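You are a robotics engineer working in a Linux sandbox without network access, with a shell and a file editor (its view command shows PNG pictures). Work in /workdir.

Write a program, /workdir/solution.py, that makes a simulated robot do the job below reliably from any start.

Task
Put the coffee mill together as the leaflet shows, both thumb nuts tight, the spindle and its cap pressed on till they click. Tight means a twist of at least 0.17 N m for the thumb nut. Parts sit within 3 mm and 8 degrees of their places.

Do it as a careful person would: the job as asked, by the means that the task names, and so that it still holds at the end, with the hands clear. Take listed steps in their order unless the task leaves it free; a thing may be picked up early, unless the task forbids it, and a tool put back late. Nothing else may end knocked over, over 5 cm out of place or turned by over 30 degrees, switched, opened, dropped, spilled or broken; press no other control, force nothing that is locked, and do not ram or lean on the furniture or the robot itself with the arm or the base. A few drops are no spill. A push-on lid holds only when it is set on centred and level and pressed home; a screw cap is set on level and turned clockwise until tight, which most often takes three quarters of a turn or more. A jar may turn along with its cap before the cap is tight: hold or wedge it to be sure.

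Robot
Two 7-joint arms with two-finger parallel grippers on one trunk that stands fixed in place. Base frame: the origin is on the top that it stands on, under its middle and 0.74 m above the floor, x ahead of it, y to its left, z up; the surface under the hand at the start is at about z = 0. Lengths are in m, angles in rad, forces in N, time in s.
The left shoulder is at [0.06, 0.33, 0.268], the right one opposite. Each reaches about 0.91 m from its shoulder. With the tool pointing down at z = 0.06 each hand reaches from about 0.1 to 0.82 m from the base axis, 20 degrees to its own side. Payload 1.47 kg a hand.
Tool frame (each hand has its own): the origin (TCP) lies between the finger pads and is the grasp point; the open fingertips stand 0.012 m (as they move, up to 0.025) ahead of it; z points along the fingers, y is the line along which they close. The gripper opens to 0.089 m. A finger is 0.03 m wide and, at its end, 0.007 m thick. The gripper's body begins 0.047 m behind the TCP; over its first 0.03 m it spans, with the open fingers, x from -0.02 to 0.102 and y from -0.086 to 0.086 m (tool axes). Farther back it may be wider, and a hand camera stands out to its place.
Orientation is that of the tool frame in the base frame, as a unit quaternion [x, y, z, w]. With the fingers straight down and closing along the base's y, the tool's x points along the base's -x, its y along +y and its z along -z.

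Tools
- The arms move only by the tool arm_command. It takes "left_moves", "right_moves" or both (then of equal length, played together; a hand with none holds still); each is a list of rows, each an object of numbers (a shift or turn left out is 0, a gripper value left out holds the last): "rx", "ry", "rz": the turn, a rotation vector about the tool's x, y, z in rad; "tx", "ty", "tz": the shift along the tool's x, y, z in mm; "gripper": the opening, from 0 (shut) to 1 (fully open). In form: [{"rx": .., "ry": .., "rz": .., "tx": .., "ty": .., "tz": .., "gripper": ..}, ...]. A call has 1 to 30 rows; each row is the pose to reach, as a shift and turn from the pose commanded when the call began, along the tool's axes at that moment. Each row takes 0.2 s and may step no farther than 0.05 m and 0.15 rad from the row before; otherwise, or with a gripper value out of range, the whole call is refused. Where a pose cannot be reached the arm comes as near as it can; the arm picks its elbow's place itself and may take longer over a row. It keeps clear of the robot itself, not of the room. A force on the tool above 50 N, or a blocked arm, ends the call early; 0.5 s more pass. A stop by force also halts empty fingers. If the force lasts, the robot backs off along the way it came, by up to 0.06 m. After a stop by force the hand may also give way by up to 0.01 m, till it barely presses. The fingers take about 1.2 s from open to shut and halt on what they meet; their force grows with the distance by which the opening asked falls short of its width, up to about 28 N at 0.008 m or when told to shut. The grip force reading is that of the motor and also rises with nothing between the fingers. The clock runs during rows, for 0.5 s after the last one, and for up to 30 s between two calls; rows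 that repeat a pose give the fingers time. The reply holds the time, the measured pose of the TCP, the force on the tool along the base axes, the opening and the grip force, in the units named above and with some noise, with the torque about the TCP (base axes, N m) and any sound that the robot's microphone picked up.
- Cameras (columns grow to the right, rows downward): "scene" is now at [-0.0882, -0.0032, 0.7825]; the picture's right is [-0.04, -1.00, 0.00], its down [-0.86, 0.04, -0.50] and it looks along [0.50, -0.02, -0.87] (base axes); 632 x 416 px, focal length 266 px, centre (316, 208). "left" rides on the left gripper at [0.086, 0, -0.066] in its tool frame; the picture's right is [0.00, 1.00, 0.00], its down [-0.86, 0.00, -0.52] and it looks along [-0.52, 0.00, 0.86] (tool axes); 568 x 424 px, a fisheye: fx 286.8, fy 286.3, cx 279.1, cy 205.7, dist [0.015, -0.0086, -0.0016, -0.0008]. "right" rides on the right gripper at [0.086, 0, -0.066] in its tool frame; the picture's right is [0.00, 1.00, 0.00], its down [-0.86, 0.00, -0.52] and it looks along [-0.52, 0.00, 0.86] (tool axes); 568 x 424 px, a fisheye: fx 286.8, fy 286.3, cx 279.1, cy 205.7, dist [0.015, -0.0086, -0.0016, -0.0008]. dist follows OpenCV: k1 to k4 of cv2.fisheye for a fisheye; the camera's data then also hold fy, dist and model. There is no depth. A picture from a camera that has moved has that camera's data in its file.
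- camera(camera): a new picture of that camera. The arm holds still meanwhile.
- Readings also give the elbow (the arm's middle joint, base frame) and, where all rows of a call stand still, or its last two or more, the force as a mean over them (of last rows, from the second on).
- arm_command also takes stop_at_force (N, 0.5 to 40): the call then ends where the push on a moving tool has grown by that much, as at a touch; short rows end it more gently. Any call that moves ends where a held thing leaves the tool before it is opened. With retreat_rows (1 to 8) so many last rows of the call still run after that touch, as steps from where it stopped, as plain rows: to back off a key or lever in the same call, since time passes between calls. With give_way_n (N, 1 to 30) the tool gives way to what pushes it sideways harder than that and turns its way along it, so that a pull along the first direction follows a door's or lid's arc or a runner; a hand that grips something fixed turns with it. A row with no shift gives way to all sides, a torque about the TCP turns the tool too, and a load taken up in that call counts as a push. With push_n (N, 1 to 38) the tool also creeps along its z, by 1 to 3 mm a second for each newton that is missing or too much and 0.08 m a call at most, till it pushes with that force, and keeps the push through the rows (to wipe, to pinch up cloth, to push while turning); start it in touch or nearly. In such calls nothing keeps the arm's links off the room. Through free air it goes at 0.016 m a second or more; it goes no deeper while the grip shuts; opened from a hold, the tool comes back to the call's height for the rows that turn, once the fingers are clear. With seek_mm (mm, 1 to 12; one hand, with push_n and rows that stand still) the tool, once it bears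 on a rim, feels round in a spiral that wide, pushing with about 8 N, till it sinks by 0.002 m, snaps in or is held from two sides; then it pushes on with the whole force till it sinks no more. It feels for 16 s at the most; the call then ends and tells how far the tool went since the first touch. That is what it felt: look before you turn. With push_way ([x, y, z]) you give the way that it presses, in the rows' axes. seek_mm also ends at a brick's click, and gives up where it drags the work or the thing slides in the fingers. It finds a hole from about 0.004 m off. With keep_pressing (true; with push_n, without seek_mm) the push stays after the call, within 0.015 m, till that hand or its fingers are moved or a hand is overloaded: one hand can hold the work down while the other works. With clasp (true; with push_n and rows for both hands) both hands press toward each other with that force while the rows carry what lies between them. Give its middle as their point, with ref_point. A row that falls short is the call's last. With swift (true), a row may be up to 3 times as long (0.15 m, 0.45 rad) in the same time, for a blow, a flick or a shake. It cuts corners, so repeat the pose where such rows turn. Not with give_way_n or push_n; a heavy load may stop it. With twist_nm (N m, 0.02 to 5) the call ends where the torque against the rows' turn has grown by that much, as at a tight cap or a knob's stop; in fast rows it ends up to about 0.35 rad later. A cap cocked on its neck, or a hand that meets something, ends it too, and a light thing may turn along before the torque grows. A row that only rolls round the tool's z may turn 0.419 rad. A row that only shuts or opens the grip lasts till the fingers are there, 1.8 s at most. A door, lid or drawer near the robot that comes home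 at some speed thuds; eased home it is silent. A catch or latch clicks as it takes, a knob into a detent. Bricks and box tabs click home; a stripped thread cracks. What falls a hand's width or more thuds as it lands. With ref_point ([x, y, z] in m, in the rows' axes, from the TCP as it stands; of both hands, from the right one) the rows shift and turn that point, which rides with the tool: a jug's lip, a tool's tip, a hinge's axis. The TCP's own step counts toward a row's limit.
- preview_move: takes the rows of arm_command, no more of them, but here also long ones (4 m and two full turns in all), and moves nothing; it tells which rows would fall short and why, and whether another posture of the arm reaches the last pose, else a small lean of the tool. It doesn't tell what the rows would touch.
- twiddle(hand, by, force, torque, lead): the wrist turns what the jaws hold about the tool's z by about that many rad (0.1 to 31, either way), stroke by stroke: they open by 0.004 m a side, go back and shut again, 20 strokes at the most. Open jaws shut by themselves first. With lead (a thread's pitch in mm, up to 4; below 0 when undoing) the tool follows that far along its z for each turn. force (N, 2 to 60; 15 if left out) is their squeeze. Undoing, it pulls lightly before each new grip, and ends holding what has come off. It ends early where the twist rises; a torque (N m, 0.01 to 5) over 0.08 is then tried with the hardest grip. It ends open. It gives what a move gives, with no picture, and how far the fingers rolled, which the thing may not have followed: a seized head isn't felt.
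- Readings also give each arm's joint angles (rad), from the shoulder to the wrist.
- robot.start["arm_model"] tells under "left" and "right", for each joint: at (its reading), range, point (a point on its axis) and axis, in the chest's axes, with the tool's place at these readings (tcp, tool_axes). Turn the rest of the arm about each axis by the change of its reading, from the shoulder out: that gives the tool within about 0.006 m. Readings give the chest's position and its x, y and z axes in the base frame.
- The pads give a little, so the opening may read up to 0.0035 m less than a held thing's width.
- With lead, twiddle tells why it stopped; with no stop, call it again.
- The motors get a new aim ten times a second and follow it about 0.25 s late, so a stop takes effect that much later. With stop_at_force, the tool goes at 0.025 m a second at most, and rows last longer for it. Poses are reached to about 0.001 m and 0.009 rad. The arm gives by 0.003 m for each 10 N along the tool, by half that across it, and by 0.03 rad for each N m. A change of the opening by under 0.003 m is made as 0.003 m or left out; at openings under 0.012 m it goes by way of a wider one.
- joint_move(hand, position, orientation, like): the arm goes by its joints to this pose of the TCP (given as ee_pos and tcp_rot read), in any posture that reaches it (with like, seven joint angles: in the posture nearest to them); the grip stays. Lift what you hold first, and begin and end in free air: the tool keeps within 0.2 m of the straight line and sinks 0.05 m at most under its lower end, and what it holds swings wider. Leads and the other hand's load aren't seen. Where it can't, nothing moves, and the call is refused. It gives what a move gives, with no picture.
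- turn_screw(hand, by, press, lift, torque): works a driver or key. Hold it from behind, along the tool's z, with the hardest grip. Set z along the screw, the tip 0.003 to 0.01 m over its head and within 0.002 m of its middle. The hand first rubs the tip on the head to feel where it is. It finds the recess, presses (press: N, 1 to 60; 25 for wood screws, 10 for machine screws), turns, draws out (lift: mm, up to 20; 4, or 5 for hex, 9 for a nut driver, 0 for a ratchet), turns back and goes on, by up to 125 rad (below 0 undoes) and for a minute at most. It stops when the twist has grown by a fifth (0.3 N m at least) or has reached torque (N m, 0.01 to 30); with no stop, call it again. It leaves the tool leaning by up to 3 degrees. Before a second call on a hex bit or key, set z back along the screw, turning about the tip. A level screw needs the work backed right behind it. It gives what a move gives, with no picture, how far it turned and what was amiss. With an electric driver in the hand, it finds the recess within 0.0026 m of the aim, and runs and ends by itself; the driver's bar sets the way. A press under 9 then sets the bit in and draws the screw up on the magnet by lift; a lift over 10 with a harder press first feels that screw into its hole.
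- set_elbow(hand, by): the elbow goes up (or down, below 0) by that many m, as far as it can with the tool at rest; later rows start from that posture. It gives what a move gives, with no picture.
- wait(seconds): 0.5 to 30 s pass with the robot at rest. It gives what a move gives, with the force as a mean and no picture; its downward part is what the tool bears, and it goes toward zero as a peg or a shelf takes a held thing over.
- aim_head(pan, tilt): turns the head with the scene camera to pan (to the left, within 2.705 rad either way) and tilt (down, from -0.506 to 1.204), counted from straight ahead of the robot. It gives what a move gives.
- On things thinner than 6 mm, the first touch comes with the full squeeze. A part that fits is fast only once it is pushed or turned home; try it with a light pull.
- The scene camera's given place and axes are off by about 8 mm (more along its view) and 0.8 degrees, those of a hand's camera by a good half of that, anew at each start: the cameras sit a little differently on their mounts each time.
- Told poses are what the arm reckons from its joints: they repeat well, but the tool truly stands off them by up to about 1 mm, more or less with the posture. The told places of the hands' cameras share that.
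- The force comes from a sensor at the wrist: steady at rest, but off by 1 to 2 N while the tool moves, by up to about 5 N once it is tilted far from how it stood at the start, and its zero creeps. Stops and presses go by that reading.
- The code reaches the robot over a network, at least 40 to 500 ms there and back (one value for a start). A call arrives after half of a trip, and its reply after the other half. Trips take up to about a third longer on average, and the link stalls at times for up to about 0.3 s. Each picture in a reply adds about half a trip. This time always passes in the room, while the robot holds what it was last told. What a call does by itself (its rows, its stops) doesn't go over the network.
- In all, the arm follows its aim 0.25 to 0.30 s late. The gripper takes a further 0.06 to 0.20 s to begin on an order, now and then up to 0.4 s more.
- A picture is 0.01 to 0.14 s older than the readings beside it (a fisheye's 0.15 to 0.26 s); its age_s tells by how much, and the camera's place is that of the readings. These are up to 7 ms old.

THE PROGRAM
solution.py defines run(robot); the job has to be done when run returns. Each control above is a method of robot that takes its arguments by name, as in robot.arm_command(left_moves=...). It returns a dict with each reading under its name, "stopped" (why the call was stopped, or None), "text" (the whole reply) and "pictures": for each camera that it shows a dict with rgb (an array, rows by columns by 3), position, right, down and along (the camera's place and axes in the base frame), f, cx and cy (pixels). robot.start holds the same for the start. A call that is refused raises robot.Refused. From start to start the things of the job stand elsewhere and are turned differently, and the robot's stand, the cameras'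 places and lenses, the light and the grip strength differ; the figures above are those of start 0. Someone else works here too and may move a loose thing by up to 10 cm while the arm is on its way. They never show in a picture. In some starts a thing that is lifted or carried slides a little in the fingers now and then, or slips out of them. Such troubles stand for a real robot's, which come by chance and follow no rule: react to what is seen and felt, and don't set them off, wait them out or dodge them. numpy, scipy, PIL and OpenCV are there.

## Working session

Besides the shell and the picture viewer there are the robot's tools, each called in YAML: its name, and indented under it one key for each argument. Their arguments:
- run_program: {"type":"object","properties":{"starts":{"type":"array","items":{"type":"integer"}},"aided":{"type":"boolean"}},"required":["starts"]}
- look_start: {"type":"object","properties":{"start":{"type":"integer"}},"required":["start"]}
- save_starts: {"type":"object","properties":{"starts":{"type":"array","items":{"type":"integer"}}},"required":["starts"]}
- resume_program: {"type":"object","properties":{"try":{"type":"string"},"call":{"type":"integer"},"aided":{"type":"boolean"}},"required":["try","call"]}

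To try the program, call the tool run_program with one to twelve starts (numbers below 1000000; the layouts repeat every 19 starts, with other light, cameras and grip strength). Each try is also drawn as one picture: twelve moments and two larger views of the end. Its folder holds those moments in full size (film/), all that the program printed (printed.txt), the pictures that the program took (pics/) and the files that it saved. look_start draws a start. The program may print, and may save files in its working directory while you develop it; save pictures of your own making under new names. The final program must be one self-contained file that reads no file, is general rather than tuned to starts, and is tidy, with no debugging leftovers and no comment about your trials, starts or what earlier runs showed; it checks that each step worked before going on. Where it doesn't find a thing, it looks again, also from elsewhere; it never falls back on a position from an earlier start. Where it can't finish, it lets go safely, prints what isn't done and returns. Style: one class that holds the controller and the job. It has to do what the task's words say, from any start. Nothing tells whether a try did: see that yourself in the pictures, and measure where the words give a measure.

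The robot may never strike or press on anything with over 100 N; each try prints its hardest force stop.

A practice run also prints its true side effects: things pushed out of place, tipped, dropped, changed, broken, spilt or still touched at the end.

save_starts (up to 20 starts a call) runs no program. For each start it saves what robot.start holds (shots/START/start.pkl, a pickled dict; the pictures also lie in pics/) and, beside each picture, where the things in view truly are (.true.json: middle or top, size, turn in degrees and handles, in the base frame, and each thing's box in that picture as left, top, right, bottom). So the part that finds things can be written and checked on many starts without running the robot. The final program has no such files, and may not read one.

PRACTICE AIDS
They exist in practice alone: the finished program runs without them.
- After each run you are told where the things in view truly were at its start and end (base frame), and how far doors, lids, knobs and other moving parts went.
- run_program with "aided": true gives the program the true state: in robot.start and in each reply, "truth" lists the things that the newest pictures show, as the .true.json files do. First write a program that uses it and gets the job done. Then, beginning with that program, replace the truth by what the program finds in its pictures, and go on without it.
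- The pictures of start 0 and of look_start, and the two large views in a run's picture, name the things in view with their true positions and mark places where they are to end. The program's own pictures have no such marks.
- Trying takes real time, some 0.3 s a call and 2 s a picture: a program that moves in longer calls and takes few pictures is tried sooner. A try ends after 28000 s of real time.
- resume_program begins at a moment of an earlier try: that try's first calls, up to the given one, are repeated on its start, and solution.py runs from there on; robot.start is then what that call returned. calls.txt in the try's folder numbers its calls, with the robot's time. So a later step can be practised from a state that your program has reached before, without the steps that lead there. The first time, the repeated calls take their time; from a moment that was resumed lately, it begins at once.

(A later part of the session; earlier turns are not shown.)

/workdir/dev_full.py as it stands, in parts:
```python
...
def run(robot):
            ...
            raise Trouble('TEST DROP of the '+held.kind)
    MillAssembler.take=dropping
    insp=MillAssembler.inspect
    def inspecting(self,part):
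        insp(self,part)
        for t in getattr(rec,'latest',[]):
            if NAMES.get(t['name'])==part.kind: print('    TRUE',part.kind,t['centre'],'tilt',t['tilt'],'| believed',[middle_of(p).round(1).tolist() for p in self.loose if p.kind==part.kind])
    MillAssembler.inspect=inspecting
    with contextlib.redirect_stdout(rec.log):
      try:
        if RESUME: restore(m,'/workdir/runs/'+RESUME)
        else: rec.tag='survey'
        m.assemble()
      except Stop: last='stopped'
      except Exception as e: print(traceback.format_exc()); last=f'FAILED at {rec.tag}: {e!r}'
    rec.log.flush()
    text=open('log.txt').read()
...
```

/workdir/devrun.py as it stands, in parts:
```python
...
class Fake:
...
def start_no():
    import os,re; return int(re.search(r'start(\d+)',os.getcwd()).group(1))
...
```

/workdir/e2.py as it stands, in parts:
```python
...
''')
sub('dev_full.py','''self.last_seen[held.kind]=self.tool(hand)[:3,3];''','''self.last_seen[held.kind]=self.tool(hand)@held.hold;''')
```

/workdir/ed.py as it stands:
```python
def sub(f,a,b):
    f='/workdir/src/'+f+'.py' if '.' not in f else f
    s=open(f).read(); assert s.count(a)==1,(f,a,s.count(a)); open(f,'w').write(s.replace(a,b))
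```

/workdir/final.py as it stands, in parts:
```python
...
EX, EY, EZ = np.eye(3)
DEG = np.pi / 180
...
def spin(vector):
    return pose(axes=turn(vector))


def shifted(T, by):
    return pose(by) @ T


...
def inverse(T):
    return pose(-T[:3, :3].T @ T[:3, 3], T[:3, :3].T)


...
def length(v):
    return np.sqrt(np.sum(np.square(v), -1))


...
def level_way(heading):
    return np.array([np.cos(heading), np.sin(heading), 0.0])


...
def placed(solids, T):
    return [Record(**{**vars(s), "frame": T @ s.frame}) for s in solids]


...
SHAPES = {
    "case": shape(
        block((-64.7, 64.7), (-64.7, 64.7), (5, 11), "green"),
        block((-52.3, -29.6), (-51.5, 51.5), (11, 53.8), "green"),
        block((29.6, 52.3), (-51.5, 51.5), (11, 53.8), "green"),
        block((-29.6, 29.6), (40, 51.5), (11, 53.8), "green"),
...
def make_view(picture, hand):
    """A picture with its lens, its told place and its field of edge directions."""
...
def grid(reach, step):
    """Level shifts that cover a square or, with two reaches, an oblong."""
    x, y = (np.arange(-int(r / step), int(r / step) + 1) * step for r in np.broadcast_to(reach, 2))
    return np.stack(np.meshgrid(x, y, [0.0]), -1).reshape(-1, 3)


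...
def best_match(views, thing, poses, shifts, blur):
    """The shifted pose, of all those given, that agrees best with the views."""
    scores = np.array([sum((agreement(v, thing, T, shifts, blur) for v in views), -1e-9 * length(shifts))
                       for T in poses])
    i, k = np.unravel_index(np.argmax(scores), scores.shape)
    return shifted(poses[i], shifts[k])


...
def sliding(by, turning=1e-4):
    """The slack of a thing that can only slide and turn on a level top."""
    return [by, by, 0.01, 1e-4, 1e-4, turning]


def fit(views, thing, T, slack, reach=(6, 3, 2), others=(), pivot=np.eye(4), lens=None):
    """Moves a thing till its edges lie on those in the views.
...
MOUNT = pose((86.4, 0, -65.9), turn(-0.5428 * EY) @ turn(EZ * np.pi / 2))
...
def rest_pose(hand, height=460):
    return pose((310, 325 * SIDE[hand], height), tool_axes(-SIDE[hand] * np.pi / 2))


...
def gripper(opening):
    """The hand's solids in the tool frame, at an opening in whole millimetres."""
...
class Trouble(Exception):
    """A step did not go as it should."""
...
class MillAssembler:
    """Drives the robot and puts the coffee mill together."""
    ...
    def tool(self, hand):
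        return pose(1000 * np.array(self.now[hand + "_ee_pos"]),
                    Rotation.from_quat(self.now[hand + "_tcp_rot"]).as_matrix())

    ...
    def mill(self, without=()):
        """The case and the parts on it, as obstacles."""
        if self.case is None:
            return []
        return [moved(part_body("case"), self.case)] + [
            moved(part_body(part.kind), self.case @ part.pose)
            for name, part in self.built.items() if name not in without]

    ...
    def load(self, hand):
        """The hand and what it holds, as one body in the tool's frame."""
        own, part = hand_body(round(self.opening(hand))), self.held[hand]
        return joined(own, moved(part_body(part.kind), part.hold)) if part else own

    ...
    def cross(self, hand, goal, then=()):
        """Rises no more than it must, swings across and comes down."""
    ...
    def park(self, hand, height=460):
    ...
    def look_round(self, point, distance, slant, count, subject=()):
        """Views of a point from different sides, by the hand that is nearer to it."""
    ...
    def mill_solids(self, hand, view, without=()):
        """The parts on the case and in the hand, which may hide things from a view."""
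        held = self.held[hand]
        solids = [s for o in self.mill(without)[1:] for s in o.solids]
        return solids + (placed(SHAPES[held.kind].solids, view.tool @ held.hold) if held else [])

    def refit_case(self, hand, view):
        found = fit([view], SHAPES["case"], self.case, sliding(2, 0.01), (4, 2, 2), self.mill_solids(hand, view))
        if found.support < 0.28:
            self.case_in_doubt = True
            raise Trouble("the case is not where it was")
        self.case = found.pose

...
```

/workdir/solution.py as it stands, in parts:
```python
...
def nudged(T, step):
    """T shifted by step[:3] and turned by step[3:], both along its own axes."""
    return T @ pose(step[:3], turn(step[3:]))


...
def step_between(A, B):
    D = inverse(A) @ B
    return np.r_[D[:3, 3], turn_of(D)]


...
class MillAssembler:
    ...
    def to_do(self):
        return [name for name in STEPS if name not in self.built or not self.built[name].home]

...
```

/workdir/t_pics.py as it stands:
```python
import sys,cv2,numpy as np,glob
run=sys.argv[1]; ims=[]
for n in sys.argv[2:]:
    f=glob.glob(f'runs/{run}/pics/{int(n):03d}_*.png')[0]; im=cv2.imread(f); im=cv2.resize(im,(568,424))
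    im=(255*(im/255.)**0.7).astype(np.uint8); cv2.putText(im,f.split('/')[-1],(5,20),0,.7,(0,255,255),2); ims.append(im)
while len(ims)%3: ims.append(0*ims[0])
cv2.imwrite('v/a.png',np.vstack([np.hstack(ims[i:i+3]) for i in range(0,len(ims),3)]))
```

View /workdir/v/b.png

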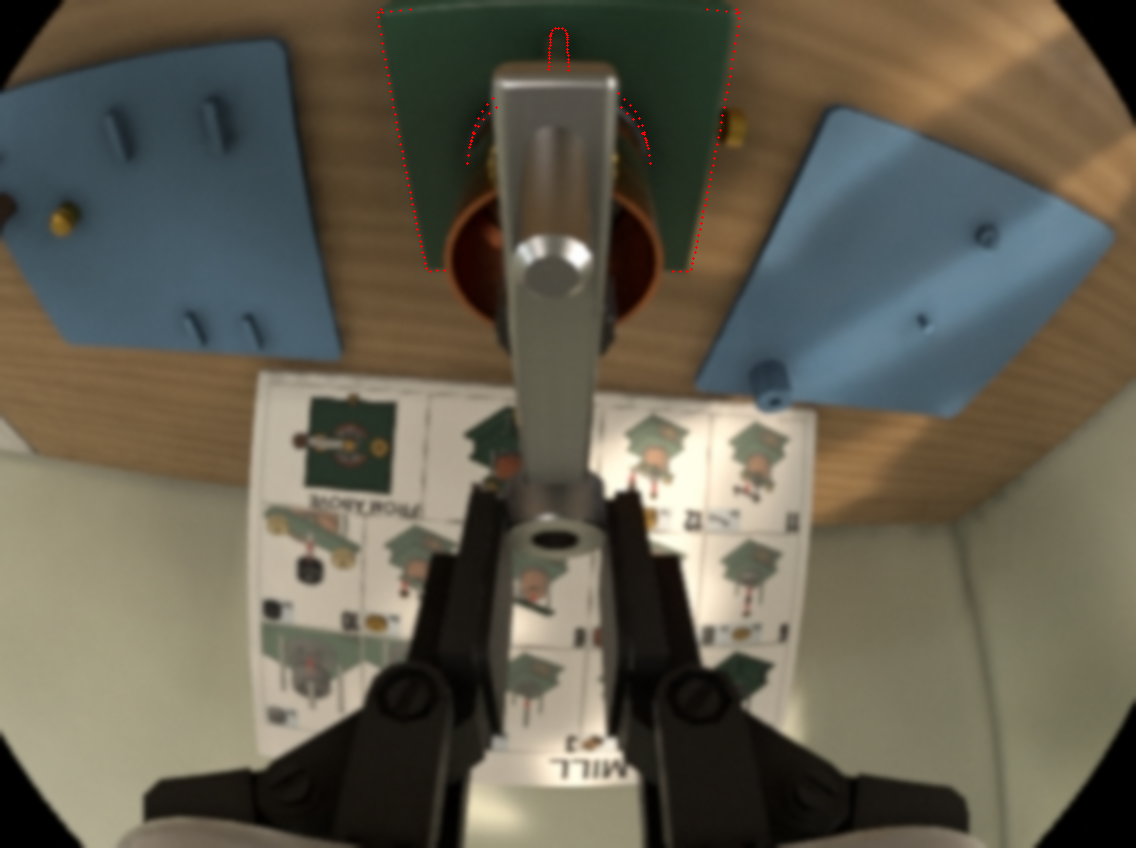

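```bash
cd /workdir; cat > t_92b.py <<'E'
from tidy import *
import glob
rng=np.random.default_rng(0); out=[]
for f in sorted(glob.glob('runs/03[0-2]_start*/shots.pkl'))[:8]:
    S=pickle.load(open(f,'rb'))
    for p in S:
        c=p.get('ctx')
        if not c or c['case'] is None or not c['held'].get(p['hand']): continue
        d=dict(p); d['rgb']=cv2.imdecode(p['png'],1); h=p['hand']
        v=make_view(d,h); v.tool=v.told@inverse(MOUNT); v.camera=v.tool@c['mount'][h]; v.blinds=placed(gripper(30),v.tool); del v.blinds[1:5]
        if length((v.tool-c['case'])[:2,3])>70 or v.tool[2,3]<100: continue
        m=MillAssembler(Fake({})); m.case=c['case']; m.built=c['built']; m.held=c['held']
        def sup(T):
            m.case=T; return fit([v],SHAPES['case'],T,sliding(2,.01),(4,2,2),m.mill_solids(h,v)).support
        row=[sup(c['case'])]
        for r in (6,12,30,70):
            row.append(sup(shifted(c['case'],r*level_way(rng.uniform(0,7)))))
        out.append(row)
out=np.array(out); print(len(out)); print(np.percentile(out,[0,5,25,50,75,95,100],axis=0).round(2))
print((out>.2).mean(0),(out>.28).mean(0))
E
python t_92b.py
```

```text
83
[[0.25 0.14 0.09 0.04 0.03]
 [0.33 0.18 0.12 0.05 0.04]
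 [0.42 0.23 0.16 0.09 0.07]
 [0.45 0.27 0.19 0.11 0.09]
 [0.49 0.33 0.25 0.15 0.11]
 [0.55 0.44 0.3  0.22 0.16]
 [0.6  0.53 0.34 0.26 0.35]]
[1.   0.92 0.42 0.07 0.01] [0.98 0.42 0.08 0.   0.01]
```

```bash
cd /workdir; python - <<'E'
from ed import sub
sub('l_work','''    def refit_case(self, hand, view):
''','''    def refit_case(self, hand, view):
        """Brings the case's pose up to date. If it suits the view badly it is sought anew, unless it just was."""
''')
sub('l_work','''        if found.support < 0.28:
''','''        if found.support < 0.28 and self.now["time_s"] > self.case_found_at + 60:
''')
sub('l_work','''            raise Trouble("the case is not where it was")''','''            raise Trouble("the case may not be where it was")''')
sub('l_work','''        views = self.look_round(self.case[:3, 3] + 60 * EZ, 330, 22, 2)
        if not views:
            raise Trouble("no place to look at the case from")
        poses = [self.case @ spin(EZ * a * DEG) for a in range(-44, 45, 4)]
        rough = best_match(views, SHAPES["case"], poses, grid(110, 4), 1.5)
        self.case = fit(views, SHAPES["case"], rough, sliding(4, 0.05), (4, 3, 2)).pose
        self.case_in_doubt = False
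''','''        self.case_in_doubt = False
        views = self.look_round(self.case[:3, 3] + 180 * EZ, 190, 22, 2)
        if not views:
            raise Trouble("no place to look at the case from")
        poses = [self.case @ spin(EZ * a * DEG) for a in range(-44, 45, 4)]
        self.case = best_match(views, SHAPES["case"], poses, grid(108, 3), 1.5)
        others = [s for o in self.mill()[1:] for s in o.solids]
        self.case = fit(views, SHAPES["case"], self.case, sliding(4, 0.05), (4, 3, 2), others).pose
        self.case_found_at = self.now["time_s"]
''')
sub('g_motion','''        self.case_in_doubt = False
''','''        self.case_in_doubt = False
        self.case_found_at = -np.inf
''')
sub('g_motion','''        if not (self.cross(hand, goal, then) or self.cross(hand, rest_pose(hand)) and self.cross(hand, goal, then)):
            self.barred.append((hand, goal))
''','''        if self.cross(hand, goal, then):
            return
        self.park(hand)
        if not self.cross(hand, goal, then):
            self.barred.append((hand, goal))
''')
E
grep -n "def rest_pose" -A8 src/*.py; awk '$2>125 && $2<380' runs/036_start90/calls.txt | grep camera | tr '\n' ';'; ls runs/036_start90/pics | grep png | sort -n | sed -n 22,50p | tr '\n' ' '
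```

```text
src/e_arm.py:76:def rest_pose(hand, height=460):
src/e_arm.py-77-    return pose((310, 325 * SIDE[hand], height), tool_axes(-SIDE[hand] * np.pi / 2))
src/e_arm.py-78-
src/e_arm.py-79-
src/e_arm.py-80-@lru_cache(None)
src/e_arm.py-81-def rest_joints(hand):
src/e_arm.py-82-    q = postures(hand, rest_pose(hand))
src/e_arm.py-83-    return q[np.argmin(q[:, 2] ** 2 + q[:, 4] ** 2 + (q[:, 5] < 0))]
src/e_arm.py-84-
70 130.2 s camera;73 163.2 s camera;76 166.9 s camera;79 171.7 s camera;85 192.4 s camera;92 201.9 s camera;95 206.7 s camera;98 211.5 s camera;101 215.2 s camera;104 220.0 s camera;110 238.1 s camera;117 248.1 s camera;120 252.8 s camera;123 257.7 s camera;126 261.3 s camera;129 266.1 s camera;134 281.4 s camera;140 296.1 s camera;143 300.7 s camera;146 305.5 s camera;149 309.2 s camera;152 314.0 s camera;167 354.6 s camera;170 358.1 s camera;174 363.6 s camera;089_left.png 093_left.png 096_left.png 100_left.png 107_left.png 115_left.png 119_left.png 122_left.png 125_left.png 129_left.png 136_left.png 144_left.png 147_left.png 150_left.png 154_left.png 157_left.png 163_left.png 170_left.png 173_left.png 176_left.png 179_left.png 183_left.png 200_left.png 203_left.png 207_left.png 216_left.png 221_left.png 233_left.png 237_left.png 
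```

```bash
cd /workdir; python t_pics.py 036_start90 93 107 136 163 207 216; ls runs | grep -E "start(109|14|33|52|71)$"; grep -n "Trouble\|plan drawer\|plan .* | \|inspected\|TRUE drawer\|located" runs/032_start109/log.txt 2>/dev/null | head -24 | cut -c1-200
```

```text
018_start14
024_start33
025_start33
026_start33
030_start52
032_start109
033_start71
63:  inspected [('drawer', 0.75, 10), ('drawer', 0.75, 10), ('drawer', 0.75, 10)]
64:    TRUE drawer [0.214, 0.343, 0.024] tilt 10 | believed [[213.7, 342.5, 22.9]]
65:  plan drawer | drawer None left 14 22.0 5.7
71:  located drawer [-0.06  0.5   0.49] 0.77 0.75
73:Trouble at 187 s, with the drawer: something is in the way of the drawer.
102:  inspected [('drawer', 0.76, 10), ('drawer', 0.76, 10), ('drawer', 0.76, 10)]
103:    TRUE drawer [0.214, 0.343, 0.024] tilt 10 | believed [[213.7, 342.7, 23.1]]
104:  plan drawer | drawer None left -14 22.0 5.8
110:  located drawer [ 0.01 -0.03 -0.25] 0.87 0.76
112:Trouble at 231 s, with the drawer: something is in the way of the drawer.
141:  inspected [('drawer', 0.74, 10), ('drawer', 0.74, 10), ('drawer', 0.74, 10)]
142:    TRUE drawer [0.214, 0.343, 0.024] tilt 10 | believed [[213.7, 342.5, 22.6]]
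143:  plan drawer | drawer None left -55 24.625000000000004 6.3
149:  located drawer [-0.14  0.18  0.29] 0.78 0.74
151:Trouble at 272 s, with the drawer: something is in the way of the drawer.
179:  inspected [('drawer', 0.75, 10), ('drawer', 0.75, 10), ('drawer', 0.75, 10)]
180:    TRUE drawer [0.214, 0.343, 0.024] tilt 10 | believed [[213.8, 342.8, 22.9]]
181:  plan drawer | drawer None left 45 29.875 6.7
189:Trouble at 320 s, with the drawer: no way for the arm.
204:  inspected [('drawer', 0.37, 0), ('drawer', 0.76, 0), ('drawer', 0.76, 0)]
205:    TRUE drawer [0.201, 0.344, 0.019] tilt 0 | believed [[200.5, 343.9, 19.0]]
206:  plan drawer | drawer None left 25 26.083333333333336 3.9
212:  located drawer [ 1.44  0.87 -0.  ] 0.8 0.76
215:Trouble at 379 s, with the drawer: something is in the way of the drawer.
```

View /workdir/v/a.png

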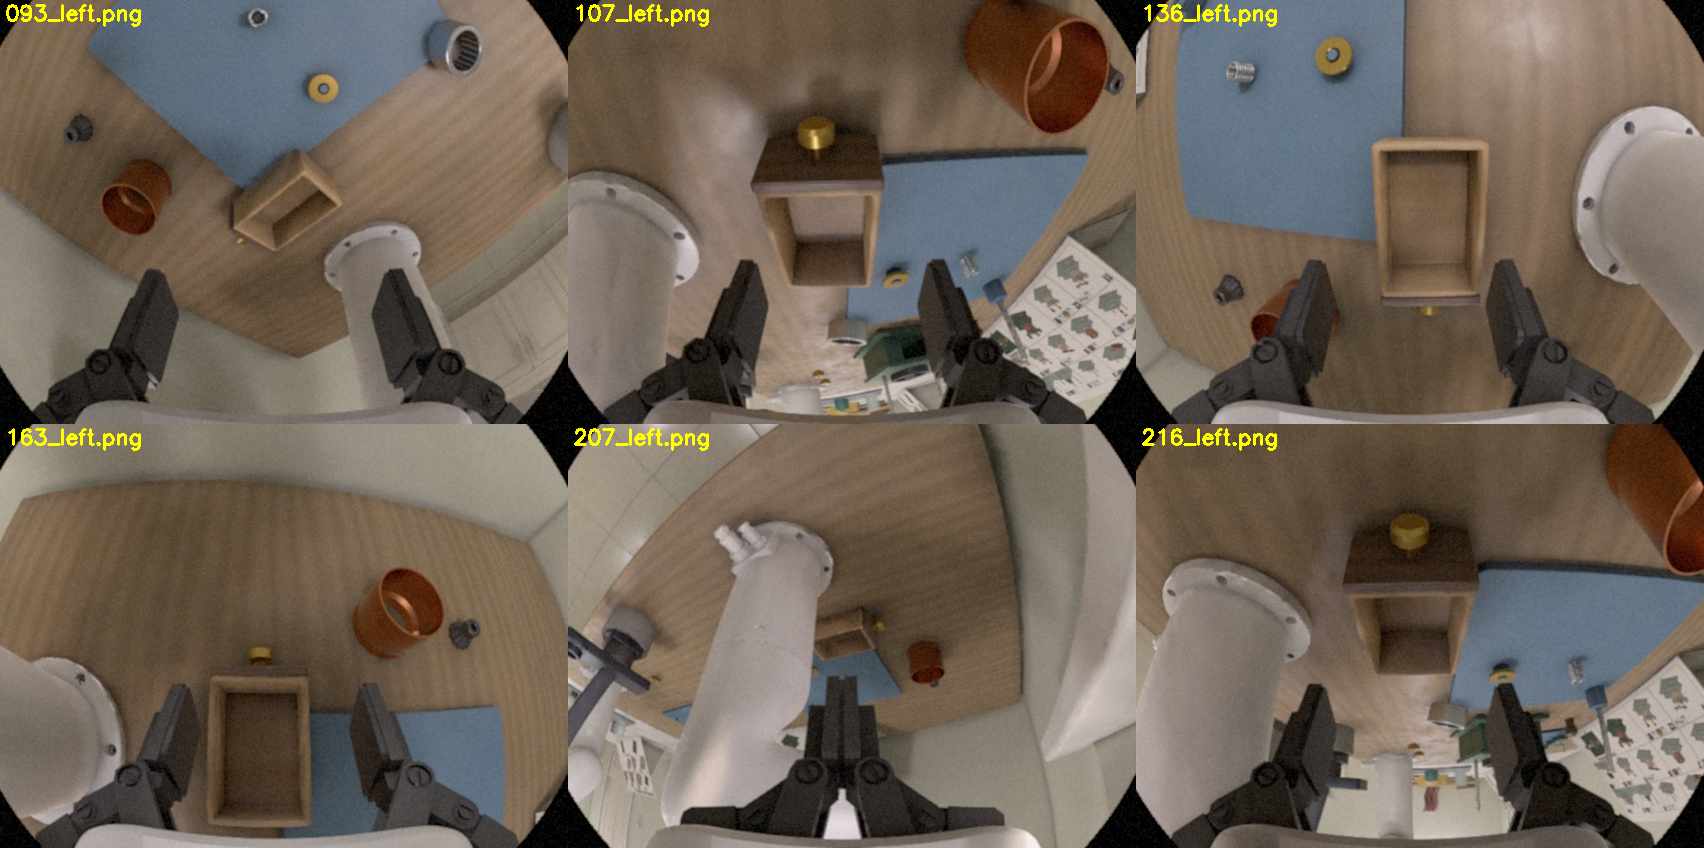

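```bash
cd /workdir; sed -n '65,74p;104,113p;143,152p;181,240p' runs/032_start109/log.txt | grep -v camera | cut -c1-420; sed -n 60,119p src/f_space.py
```

```text
  plan drawer | drawer None left 14 22.0 5.7
78 t=177.2 arm_command left {'rows': 1, 'last': {'gripper': 0.79}} p [234.8, 329.4, 194.7] F [1.3, 0.6, -0.9] M [-0.06, 0.23, 0.08] o 70.0 g 0.1 
79 t=179.8 joint_move left {} p [440.7, 202.7, 349.7] F [-2.7, -0.1, -0.1] M [-0.01, -0.23, 0.25] o 70.0 g 0.1 
80 t=183.3 joint_move left {} p [246.4, 355.9, 90.0] F [-1.1, -0.1, -0.1] M [0.01, -0.16, 0.06] o 70.0 g 0.0 
81 t=184.3 arm_command left {'rows': 1, 'last': {'tx': -8.11, 'ty': -33.49, 'tz': -4.32, 'rx': 0.01}} p [213.7, 351.9, 90.1] F [-0.6, 0.1, -0.5] M [-0.04, -0.12, 0.03] o 70.0 g 0.1 
  located drawer [-0.06  0.5   0.49] 0.77 0.75
84 t=186.6 arm_command left {'rows': 1, 'last': {'tx': 5.46, 'ty': -5.8, 'tz': 23.04}} p [212.6, 351.4, 74.8] F [-1.0, 0.1, 0.0] M [-0.02, -0.15, 0.04] o 70.0 g 0.0 left hand out of reach, approached as far as the arm can: row 1 (row 1: the arm would meet the robot's body; short by 0.009 m and 0.0 rad)
Trouble at 187 s, with the drawer: something is in the way of the drawer.
85 t=187.4 arm_command left {'stop_at_force': 15, 'rows': 8, 'last': {'tx': -39.29, 'ty': 26.75, 'tz': -147.74}} p [212.6, 351.3, 75.9] F [-1.1, 0.0, -0.1] M [-0.01, -0.15, 0.05] o 70.0 g 0.2 left hand out of reach, approached as far as the arm can: row 1 (row 1: the arm would meet the robot's body; short by 0.018 m and 0.0 rad)
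  plan drawer | drawer None left -14 22.0 5.8
103 t=222.6 arm_command left {'rows': 1, 'last': {'gripper': 0.79}} p [235.4, 329.2, 196.1] F [1.4, 0.8, -0.8] M [-0.08, 0.24, 0.1] o 70.0 g 0.0 
104 t=225.5 joint_move left {} p [507.1, 319.9, 323.6] F [-1.9, -0.1, 0.8] M [0.04, -0.01, 0.14] o 70.0 g 0.1 
105 t=227.4 joint_move left {} p [246.2, 356.3, 90.2] F [-0.9, -0.2, 0.0] M [0.02, -0.13, 0.05] o 70.0 g 0.0 
106 t=228.3 arm_command left {'rows': 1, 'last': {'tx': 8.3, 'ty': 33.34, 'tz': -4.27}} p [213.7, 351.0, 90.2] F [-1.1, 0.0, -0.1] M [-0.01, -0.16, 0.05] o 70.0 g 0.1 
  located drawer [ 0.01 -0.03 -0.25] 0.87 0.76
109 t=230.6 arm_command left {'rows': 1, 'last': {'tx': -6.26, 'ty': 6.57, 'tz': 23.66}} p [213.1, 351.6, 78.9] F [-1.2, -0.2, 0.3] M [0.03, -0.17, 0.06] o 70.0 g 0.0 left hand out of reach, approached as far as the arm can: row 1 (row 1: the arm would meet the robot's body; short by 0.014 m and 0.0 rad)
Trouble at 231 s, with the drawer: something is in the way of the drawer.
110 t=231.5 arm_command left {'stop_at_force': 15, 'rows': 8, 'last': {'tx': 37.75, 'ty': -26.92, 'tz': -143.81}} p [213.1, 351.4, 82.4] F [-0.9, -0.1, -0.1] M [0.01, -0.12, 0.05] o 70.0 g 0.0 left hand out of reach, approached as far as the arm can: row 1 (row 1: the arm would meet the robot's body; short by 0.015 m and 0.0 rad)
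  plan drawer | drawer None left -55 24.625000000000004 6.3
128 t=266.2 arm_command left {'rows': 1, 'last': {'gripper': 0.79}} p [234.8, 329.7, 195.8] F [1.2, 0.7, -0.6] M [-0.08, 0.21, 0.09] o 70.0 g 0.0 
REFUSED joint_move it found no way there; nothing moved
129 t=267.8 joint_move left {} p [246.3, 339.4, 139.8] F [2.9, 1.0, 1.5] M [-0.29, 0.28, 0.32] o 70.0 g 0.1 
130 t=269.7 arm_command left {'rows': 2, 'last': {'tx': -39.42, 'ty': -43.29, 'tz': 23.82}} p [212.2, 337.2, 87.0] F [2.9, 0.6, 1.6] M [-0.26, 0.27, 0.32] o 70.0 g 0.1 
  located drawer [-0.14  0.18  0.29] 0.78 0.74
133 t=272.1 arm_command left {'rows': 1, 'last': {'tx': -19.77, 'ty': -4.94, 'tz': 14.68, 'ry': 0.01}} p [212.6, 337.8, 85.4] F [2.9, 0.7, 1.6] M [-0.27, 0.28, 0.33] o 70.0 g 0.0 left hand out of reach, approached as far as the arm can: row 1 (row 1: the arm would meet the robot's body; short by 0.023 m and 0.0 rad)
Trouble at 272 s, with the drawer: something is in the way of the drawer.
134 t=274.7 arm_command left {'stop_at_force': 15, 'rows': 8, 'last': {'tx': 115.34, 'ty': 26.08, 'tz': -83.22}} p [212.0, 337.7, 115.6] F [3.0, 0.8, 1.3] M [-0.25, 0.29, 0.34] o 70.0 g 0.1 left hand out of reach, approached as far as the arm can: row 2 (row 2: the arm would meet the robot's body; short by 0.006 m and 0.0 rad)
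  plan drawer | drawer None left 45 29.875 6.7
151 t=307.8 arm_command left {'rows': 1, 'last': {'gripper': 0.73}} p [234.6, 328.8, 196.1] F [1.4, 0.8, -0.8] M [-0.08, 0.24, 0.09] o 64.8 g 0.1 
152 t=309.7 arm_command left {'rows': 5, 'last': {'tx': 67.68, 'ty': -0.17, 'tz': -138.22}} p [234.2, 328.9, 349.9] F [1.5, 0.7, -0.9] M [-0.06, 0.26, 0.08] o 64.8 g 0.0 
153 t=313.9 joint_move left {} p [290.6, 335.3, 349.8] F [2.5, 0.9, 1.4] M [-0.26, 0.3, 0.23] o 64.8 g 0.1 
154 t=316.1 arm_command left {'rows': 8, 'last': {'tx': 170.08, 'ty': 124.22, 'tz': 165.88}} p [213.6, 335.2, 103.0] F [2.7, 0.7, 1.4] M [-0.23, 0.32, 0.26] o 64.8 g 0.1 left hand out of reach, approached as far as the arm can: row 8 (row 8: the arm would meet the robot's body; short by 0.01 m and 0.0 rad)
155 t=317.0 arm_command left {'rows': 1, 'last': {'tx': 2.06, 'ty': -34.28, 'tz': 6.77}} p [248.6, 335.2, 103.9] F [2.6, 0.8, 1.4] M [-0.24, 0.3, 0.24] o 64.8 g 0.1 
156 t=318.0 arm_command left {'rows': 2, 'last': {'tx': -24.87, 'ty': -6.44, 'tz': -25.36}} p [248.1, 335.6, 139.7] F [2.6, 1.0, 1.5] M [-0.25, 0.33, 0.25] o 64.8 g 0.1 
157 t=320.3 joint_move left {} p [309.7, 324.9, 460.2] F [0.0, 0.3, -0.2] M [-0.04, 0.01, -0.01] o 64.8 g 0.0 
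Trouble at 320 s, with the drawer: no way for the arm.
158 t=326.6 arm_command left {'rows': 1, 'last': {'gripper': 0.0}} p [309.8, 325.1, 460.0] F [-0.1, 0.1, -0.1] M [0.0, -0.01, 0.0] o 0.0 g 15.0 
159 t=329.1 joint_move left {} p [238.1, 325.0, 119.4] F [0.6, 0.7, -1.3] M [-0.08, 0.2, 0.05] o 0.0 g 14.9 
160 t=333.3 arm_command left {'stop_at_force': 3.0, 'rows': 20, 'last': {'tx': 29.98, 'ty': -0.15, 'tz': 42.98}} p [238.6, 325.3, 75.3] F [0.3, 0.6, -0.8] M [-0.07, 0.2, 0.05] o 0.0 g 15.2 stopped in row 18 (left hand): the force on the tool changed by as much as was asked; the commanded pose now lies on the row's line, as far along as the tool got
161 t=334.5 arm_command left {'rows': 3, 'last': {'tx': 1.16, 'tz': 1.63}} p [239.4, 325.4, 75.0] F [1.1, 0.6, 4.2] M [-0.1, 0.23, 0.06] o 0.0 g 14.5 
162 t=336.1 arm_command left {'stop_at_force': 12, 'rows': 5, 'last': {'tx': -20.13, 'ty': -4.36, 'tz': 14.17}} p [213.8, 329.7, 73.2] F [0.7, 0.9, -1.7] M [-0.1, 0.25, 0.07] o 0.0 g 15.1 
  dragged [-24.62   4.34   0.  ] [-24.39   4.58  -1.1 ]
163 t=337.4 arm_command left {'rows': 3, 'last': {'tx': -25.99, 'ty': 0.03, 'tz': -36.74}} p [212.9, 329.6, 118.0] F [0.5, 0.7, -2.1] M [-0.08, 0.24, 0.05] o 0.0 g 14.6 
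164 t=338.7 joint_move left {} p [264.1, 274.8, 162.9] F [0.7, 0.8, -0.3] M [-0.11, 0.13, 0.06] o 0.0 g 14.8 
167 t=341.9 joint_move left {} p [222.4, 402.9, 185.0] F [-0.1, 0.1, -0.3] M [-0.02, -0.03, 0.01] o 0.0 g 14.5 
170 t=344.2 arm_command left {'rows': 1, 'last': {'tx': -2.25, 'ty': 0.01, 'tz': -34.83}} p [222.0, 403.1, 219.7] F [-0.1, 0.6, -0.7] M [-0.08, -0.01, 0.01] o 0.0 g 14.8 
171 t=346.8 joint_move left {} p [7.0, 449.0, 249.9] F [-0.6, 0.0, 0.3] M [0.0, -0.07, 0.02] o 0.0 g 15.0 
  inspected [('drawer', 0.37, 0), ('drawer', 0.76, 0), ('drawer', 0.76, 0)]
    TRUE drawer [0.201, 0.344, 0.019] tilt 0 | believed [[200.5, 343.9, 19.0]]
  plan drawer | drawer None left 25 26.083333333333336 3.9
174 t=367.6 arm_command left {'rows': 1, 'last': {'gripper': 0.79}} p [7.2, 449.1, 249.8] F [-1.0, 0.0, 0.2] M [0.0, -0.12, 0.02] o 70.4 g 0.1 
175 t=369.2 arm_command left {'rows': 4, 'last': {'tx': -6.01, 'ty': 20.89, 'tz': -103.89}} p [-6.6, 480.9, 350.8] F [-0.9, 0.1, 0.0] M [-0.01, -0.12, 0.01] o 70.4 g 0.1 
176 t=371.4 joint_move left {} p [235.8, 363.3, 349.4] F [-1.6, 0.2, -1.4] M [-0.12, -0.21, 0.1] o 70.4 g 0.0 
177 t=375.1 arm_command left {'rows': 8, 'last': {'tx': 100.24, 'ty': -33.28, 'tz': 234.23}} p [202.8, 357.0, 96.2] F [-1.6, 0.0, -1.4] M [-0.08, -0.21, 0.1] o 70.4 g 0.1 
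  located drawer [ 1.44  0.87 -0.  ] 0.8 0.76
180 t=377.9 arm_command left {'rows': 1, 'last': {'tx': 9.49, 'ty': -0.5, 'tz': 24.53}} p [201.7, 355.6, 69.3] F [-1.5, 0.1, -0.9] M [-0.08, -0.22, 0.1] o 70.4 g 0.0 
181 t=379.1 arm_command left {'stop_at_force': 6, 'rows': 7, 'last': {'tx': 12.08, 'ty': 0.5, 'tz': 26.85}} p [202.5, 355.3, 59.6] F [-1.5, 0.2, -1.0] M [-0.09, -0.2, 0.1] o 70.4 g 0.1 left hand out of reach, approached as far as the arm can: row 3 (row 3: the arm would meet the robot's body; short by 0.004 m and 0.0 rad)
Trouble at 379 s, with the drawer: something is in the way of the drawer.
182 t=386.6 arm_command left {'stop_at_force': 15, 'rows': 9, 'last': {'tx': -71.82, 'ty': -0.09, 'tz': -154.53}} p [201.6, 355.3, 229.6] F [-1.5, 0.2, -1.2] M [-0.09, -0.2, 0.09] o 70.4 g 0.0 
183 t=388.3 arm_command left {'rows': 1, 'last': {'tx': 7.77, 'ty': 33.95, 'tz': -3.5}} p [236.0, 361.7, 229.5] F [-1.9, 0.1, -1.1] M [-0.08, -0.25, 0.13] o 70.4 g 0.1 
184 t=390.7 joint_move left {} p [242.2, 299.4, 255.4] F [-0.6, 0.0, -0.2] M [0.0, -0.09, 0.01] o 70.4 g 0.0 
187 t=394.2 joint_move left {} p [271.3, 395.0, 183.8] F [0.1, 0.2, -0.5] M [-0.03, 0.02, 0.0] o 70.4 g 0.1 
  again spindle False
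  again spring 0.84
  again washer 1.16
  again bridge False
  again nut False
  again nut False
  again cap False
  again collar False
  again grip False
  again crank False
  again cone False
  again hopper 0.97
  again ring False
  again drawer 0.72
  known [('collar', 0.96, 0), ('cone', 0.87, 0), ('ring', 0.82, 16), ('drawer', 0.76, 0)] missing []
190 t=397.6 joint_move left {} p [273.3, 266.4, 158.9] F [1.3, 0.9, -0.4] M [-0.11, 0.22, 0.08] o 70.4 g 0.1 
193 t=400.8 joint_move left {} p [236.8, 396.8, 181.5] F [-0.1, 0.0, -0.4] M [-0.01, 0.0, 0.0] o 70.4 g 0.1 
            gap = min(gap, -depth_in_any(thing.solids, near).max())
    return gap


def line(A, B, gap=12.0):
    """Poses along the straight way from A to B."""
    step = step_between(A, B)
    count = int(max(length(step[:3]), 100 * length(step[3:])) / gap) + 2
    return [nudged(A, share * step) for share in np.linspace(0, 1, count)]


def way_out(load, T, height, obstacles):
    """A free pose, at this height or T's own, that a hand gets to straight from T; or None.

    Where it must, the way slants: away from the robot's own frame if that is near, else toward it.
    """
    feet = [(T[:3, 3] - foot) * [1, 1, 0] for foot in (*map(shoulder, HANDS), -20 * EX)]
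    away = min(feet, key=length)
    for by in (0, 35, 80) if length(away) < 260 else (0, -35):
        free = shifted(T, max(0, height - T[2, 3]) * EZ + by * unit(away))
        if clearance(load, [free], obstacles, 16) >= 16:
            gap = clearance(load, line(T, free, 20)[1:], obstacles, 3)
            if gap >= 3 or gap > clearance(load, [T], obstacles, 3):
                return free
    return None


def column(hand, margin=0):
    """An arm's foot and shoulder, with a margin round them."""
    solids = [tube((0, 15), 66, "robot"), tube((15, 170), 54 + min(1.2 * margin, 54), "robot"),
              tube((170, 345 + margin), 66 + margin, "robot"), block((-115, -40), (-32, 32), (10, 100), "robot")]
    return body(placed(solids, pose(shoulder(hand) * [1, 1, 0])), 25)


def other_hand(hand):
    return HANDS[1 - HANDS.index(hand)]


def slabs(spans, margin=0):
    return [body([block((x[0] - margin, x[1] + margin), (y[0] - margin, y[1] + margin), z, "room")], 2000)
            for x, y, z in spans]


MAST = body([tube((0, 85), 51, "robot"), block((-110, 70), (-27, 27), (80, 111), "robot"),
             block((-70, 12), (-20, 20), (110, 800), "robot")], 12)
FRAME = [*map(column, HANDS), MAST]

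# The robot keeps each arm a little off its own column and well off the other's.
KEEP_OFF = {hand: [column(hand, 8), column(other_hand(hand), 63), MAST] for hand in HANDS}
FLOOR = slabs([((-900, 1500), (-1500, 1500), (-300, 0))])

# What stands around the table, counted from its middle: the far wall, the left wall with its
# window and sill, and the things on the counter to the right.
SURROUNDINGS = (((408, 1500), (-1500, 1500), (0, 1500)), ((-50, 500), (600, 1500), (0, 1500)),
                ((-1200, 500), (600, 1500), (0, 240)), ((-1200, 500), (690, 1500), (0, 1500)),
                ((-1200, 10), (548, 700), (160, 245)), ((-1200, 500), (-1500, -690), (0, 320)))

# Places on the left half of the table to look at, each with the camera's side and slant in degrees.
MAIN_PLACES = (90, 160, 20, 12), (400, 200, 180, 12), (480, 380, 180, 12), (280, 400, 0, 12)
FAR_PLACES = (60, 480, -20, 35), (620, 330, 180, 30), (-30, 170, -20, 35), (300, 60, 90, 20), (330, 520, -90, 25)
```

```bash
cd /workdir; python build.py; python - <<'E'
s=open('dev_full.py').read()
s=s.replace("    with contextlib.redirect_stdout","""    rc=MillAssembler.refit_case; fa=MillAssembler.find_case_again
    shift=['cone','hopper','second nut','collar','grip'] if start_no()==92 else []; true=[]
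    def refitting(self,hand,view):
        n=self.to_do()[0]
        if n in shift:
            shift.remove(n); true.append(self.case); self.case=nudged(self.case,np.r_[rng.uniform(20,35)*level_way(rng.uniform(0,7)),0,0,rng.uniform(-.2,.2)]); self.case_found_at=-1e9
        else: true.append(self.case)
        rc(self,hand,view)
    def finding(self):
        fa(self); print('  FOUND AGAIN, off',step_between(true[-1],self.case)[[0,1,5]]*[1,1,57])
    MillAssembler.refit_case=refitting; MillAssembler.find_case_again=finding
    with contextlib.redirect_stdout""")
open('solution.py','w').write(s)
E
```

```text
2366 lines; prints: 2
```

run_program:
  starts: [92,84]
  aided: true

```text
start 92: the program ran to its end; ended at 1572 s after 623 calls; force stops 0; side effects: none; picture: runs/037_start92/film.png
truly, at the start (base frame, m): coffee mill case middle [0.242, -0.001, 0.072], turned -173.0 degrees; grounds box middle [0.224, 0.442, 0.019], turned 77.0 degrees; cone burr middle [0.386, 0.281, 0.02], turned -147.0 degrees; ring burr middle [0.417, 0.349, 0.02], turned -14.0 degrees; burr spring middle [0.304, 0.216, 0.019], turned 134.0 degrees; thrust washer middle [0.26, 0.25, 0.018], turned -90.0 degrees; copper hopper middle [0.078, 0.16, 0.025], turned 4.0 degrees; bridge bar middle [0.41, -0.2, 0.02], turned -90.0 degrees; grind collar middle [0.492, -0.25, 0.009], turned -40.0 degrees; crank arm middle [0.249, -0.245, 0.021], turned 1.0 degrees; crank grip middle [0.296, -0.343, 0.026], turned 20.0 degrees; mill spindle middle [0.41, 0.165, 0.063], turned -90.0 degrees; thumb nut middle [0.301, -0.195, 0.015], turned -119.0 degrees; thumb nut middle [0.402, -0.067, 0.007], turned -2.0 degrees; spindle cap middle [0.308, -0.284, 0.016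], turned -163.0 degrees; coffee mill leaflet middle [0.554, 0.021, 0.133], turned -89.0 degrees
truly, at the end (base frame, m): coffee mill case middle [0.242, -0.001, 0.072], turned -172.0 degrees; grounds box middle [0.24, 0.018, 0.031], turned -172.0 degrees; cone burr middle [0.242, 0.0, 0.084], turned 134.0 degrees; ring burr middle [0.243, -0.001, 0.072], turned -118.0 degrees; burr spring middle [0.242, 0.0, 0.107], turned 108.0 degrees; thrust washer middle [0.242, 0.0, 0.119], turned -65.0 degrees; copper hopper middle [0.243, 0.0, 0.097], turned 63.0 degrees; bridge bar middle [0.242, 0.0, 0.126], turned -173.0 degrees; grind collar middle [0.242, 0.0, 0.139], turned 58.0 degrees; crank arm middle [0.206, -0.005, 0.159], turned -172.0 degrees; crank grip middle [0.167, -0.011, 0.167], turned 59.0 degrees; thumb nut middle [0.199, -0.006, 0.136], turned -152.0 degrees; thumb nut middle [0.286, 0.005, 0.136], turned -122.0 degrees; spindle cap middle [0.242, -0.001, 0.169], turned 9.0 degrees
ended todo [] cpu 348 troubles 8 pokes 32 pops 0 thuds 2

start 84: the program ran to its end; ended at 1264 s after 514 calls; force stops 0; side effects: none; picture: runs/037_start84/film.png
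truly, at the start (base frame, m): coffee mill case middle [0.185, 0.068, 0.072], turned 115.0 degrees; grounds box middle [0.029, 0.186, 0.019], turned -147.0 degrees; cone burr middle [0.463, 0.384, 0.012], turned -121.0 degrees; ring burr middle [0.274, 0.396, 0.02], turned 134.0 degrees; burr spring middle [0.317, 0.291, 0.019], turned 59.0 degrees; thrust washer middle [0.21, 0.3, 0.018], turned -90.0 degrees; copper hopper middle [0.176, 0.416, 0.03], turned 105.0 degrees; bridge bar middle [0.36, -0.15, 0.02], turned -90.0 degrees; grind collar middle [0.265, -0.062, 0.014], turned -41.0 degrees; crank arm middle [0.139, -0.163, 0.013], turned 82.0 degrees; crank grip middle [0.238, -0.392, 0.018], turned 127.0 degrees; mill spindle middle [0.36, 0.215, 0.063], turned -90.0 degrees; thumb nut middle [0.254, -0.301, 0.015], turned -139.0 degrees; thumb nut middle [0.206, -0.151, 0.015], turned 32.0 degrees; spindle cap middle [0.247, -0.197, 0.016], turned -113.0 degrees; coffee mill leaflet middle [0.516, 0.032, 0.133], turned -89.0 degrees
truly, at the end (base frame, m): coffee mill case middle [0.185, 0.068, 0.072], turned 115.0 degrees; grounds box middle [0.202, 0.076, 0.031], turned 115.0 degrees; cone burr middle [0.185, 0.068, 0.084], turned 158.0 degrees; ring burr middle [0.185, 0.067, 0.072], turned 144.0 degrees; copper hopper middle [0.185, 0.066, 0.097], turned 12.0 degrees; bridge bar middle [0.186, 0.068, 0.126], turned -65.0 degrees; grind collar middle [0.185, 0.068, 0.139], turned -39.0 degrees; crank arm middle [0.17, 0.102, 0.159], turned 115.0 degrees; crank grip middle [0.153, 0.137, 0.167], turned 18.0 degrees; thumb nut middle [0.167, 0.108, 0.136], turned 53.0 degrees; thumb nut middle [0.203, 0.028, 0.136], turned 96.0 degrees; spindle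 cap middle [0.185, 0.068, 0.169], turned 46.0 degrees
ended todo [] cpu 173 troubles 1 pokes 21 pops 0 thuds 0
```

```bash
cd /workdir; grep -h "Trouble\|FOUND\|^  case \|checkpoint" runs/037_start92/log.txt | cut -c1-120; echo; grep -h "Trouble" runs/037_start84/log.txt; grep -n "twiddled" runs/037_start84/log.txt runs/037_start92/log.txt | cut -c1-260
```

```text
--- checkpoint drawer after call 64 t 117.6
Trouble at 204 s, with the drawer: the drawer slipped out of the fingers.
  case [-0.43 -0.5   0.17] 0.56
--- checkpoint spindle after call 136 t 290.2
  case [ 0.8   0.68 -0.28] 0.56
--- checkpoint cone after call 165 t 329.9
  case [ 0.48  0.22 -0.04] 0.1
Trouble at 352 s, with the cone: the case may not be where it was.
  FOUND AGAIN, off [ 0.62 -0.4   0.22]
  case [-0.93 -0.27 -0.05] 0.48
--- checkpoint ring after call 199 t 406.7
Trouble at 441 s, with the ring: the ring slipped out of the fingers.
  case [0.06 0.01 0.12] 0.46
--- checkpoint spring after call 249 t 514.0
  case [-0.08  0.48 -0.5 ] 0.48
--- checkpoint washer after call 272 t 549.6
  case [ 0.79  0.27 -0.04] 0.5
--- checkpoint hopper after call 295 t 587.0
  case [-0.62 -1.33  0.13] 0.12
Trouble at 632 s, with the hopper: the case may not be where it was.
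  FOUND AGAIN, off [-0.19 -0.02  0.05]
  case [ 0.07 -0.76 -0.05] 0.47
--- checkpoint bridge after call 333 t 695.8
  case [ 0.52 -0.32  0.28] 0.47
--- checkpoint first nut after call 362 t 739.0
  case [-0.83  0.15 -0.45] 0.38
  case [0.01 0.5  0.15] 0.43
--- checkpoint second nut after call 397 t 918.1
  case [ 0.24 -0.02 -0.28] 0.12
Trouble at 940 s, with the second nut: the case may not be where it was.
  FOUND AGAIN, off [0.06 0.62 0.38]
  case [ 1.01 -0.65 -0.11] 0.41
  case [ 0.26  0.02 -0.01] 0.46
  case [-1.19 -0.44 -0.21] 0.41
  case [-0.14 -0.11  0.29] 0.4
--- checkpoint collar after call 469 t 1252.2
  case [-1.55 -0.13  0.06] 0.09
Trouble at 1274 s, with the collar: the case may not be where it was.
  FOUND AGAIN, off [0.31 1.2  0.29]
  case [ 0.33 -1.26 -0.07] 0.49
  case [ 0.3   0.66 -0.18] 0.47
--- checkpoint crank after call 523 t 1352.2
  case [-0.1  -0.13  0.43] 0.28
Trouble at 1383 s, with the crank: the case may not be where it was.
  FOUND AGAIN, off [-1.31  0.34  0.17]
  case [-0.33  0.69 -0.36] 0.37
--- checkpoint cap after call 557 t 1436.5
  case [ 1.27 -1.58  0.24] 0.4
--- checkpoint grip after call 589 t 1488.0
  case [-0.67 -0.86  0.05] 0.2
Trouble at 1511 s, with the grip: the case may not be where it was.
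  FOUND AGAIN, off [-0.72  1.09 -0.24]
  case [-0.05 -1.42  0.31] 0.38

Trouble at 171 s, with the drawer: no way for the arm.
runs/037_start84/log.txt:400:  twiddled first nut 19.548 7 None 132.09
runs/037_start84/log.txt:402:  twiddled first nut 14.382 6 None 129.8
runs/037_start84/log.txt:443:  twiddled second nut 16.406 6 None 132.59
runs/037_start84/log.txt:445:  twiddled second nut 15.708 6 None 130.09
runs/037_start84/log.txt:447:  twiddled second nut 7.103 5 the twist at the wrist rose to the torque asked for 129.2
runs/037_start84/log.txt:461:  twiddled first nut 2.443 3 the twist at the wrist rose to the torque asked for 129.41
runs/037_start84/log.txt:473:  twiddled second nut 5.376 7 the twist at the wrist rose to the torque asked for 129.2
runs/037_start92/log.txt:471:  twiddled first nut 17.802 7 None 132.37
runs/037_start92/log.txt:473:  twiddled first nut 15.708 6 None 129.87
runs/037_start92/log.txt:475:  twiddled first nut 0.419 1 None 129.8
runs/037_start92/log.txt:530:  twiddled second nut 20.246 7 None 131.98
runs/037_start92/log.txt:532:  twiddled second nut 15.708 6 None 129.48
runs/037_start92/log.txt:534:  twiddled second nut 3.194 4 the twist at the wrist rose to the torque asked for 129.2
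runs/037_start92/log.txt:546:  twiddled first nut 3.299 5 the twist at the wrist rose to the torque asked for 129.27
runs/037_start92/log.txt:559:  twiddled second nut 1.815 4 the twist at the wrist rose to the torque asked for 129.2
```

```bash
cd /workdir; python build.py && cp final.py solution.py && cp final.py cand_038.py && python -c "import solution" && (python -m pyflakes solution.py 2>/dev/null; head -22 solution.py; tail -6 solution.py; grep -n -i "#.*\(trial\|start \|run \|earlier\|todo\|debug\)" solution.py; grep -n "open(\|pickle\|truth\|/workdir" solution.py; grep -c "" solution.py; grep -n "^class " solution.py)
```

```text
2366 lines; prints: 2
"""Puts a coffee mill together with two arms, as its leaflet shows.

The head's camera finds the table and the case, the hands' cameras find the parts. Each part is then
taken in a grip that suits both where it lies and where it is to sit, is lowered onto its seat by feel
and is checked there. Parts that slip, or that someone moves, are sought again.

Lengths are in millimetres and angles in radians; a pose is a 4 x 4 matrix in the robot's base frame.
"""

import itertools
import re
from collections import Counter
from contextlib import suppress
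from functools import lru_cache
from types import SimpleNamespace as Record

import cv2
import numpy as np
from scipy import ndimage, optimize, spatial
from scipy.spatial.transform import Rotation

EX, EY, EZ = np.eye(3)
        undone = self.to_do() + [name + "'s click" for name in PRESSES if name not in (*self.clicked, *self.to_do())]
        print("Not done: " + ", ".join(undone) + "." if undone else "The coffee mill is put together.")


def run(robot):
    MillAssembler(robot).assemble()
2366
897:class Trouble(Exception):
901:class NoWay(Trouble):
905:class MillAssembler:
```

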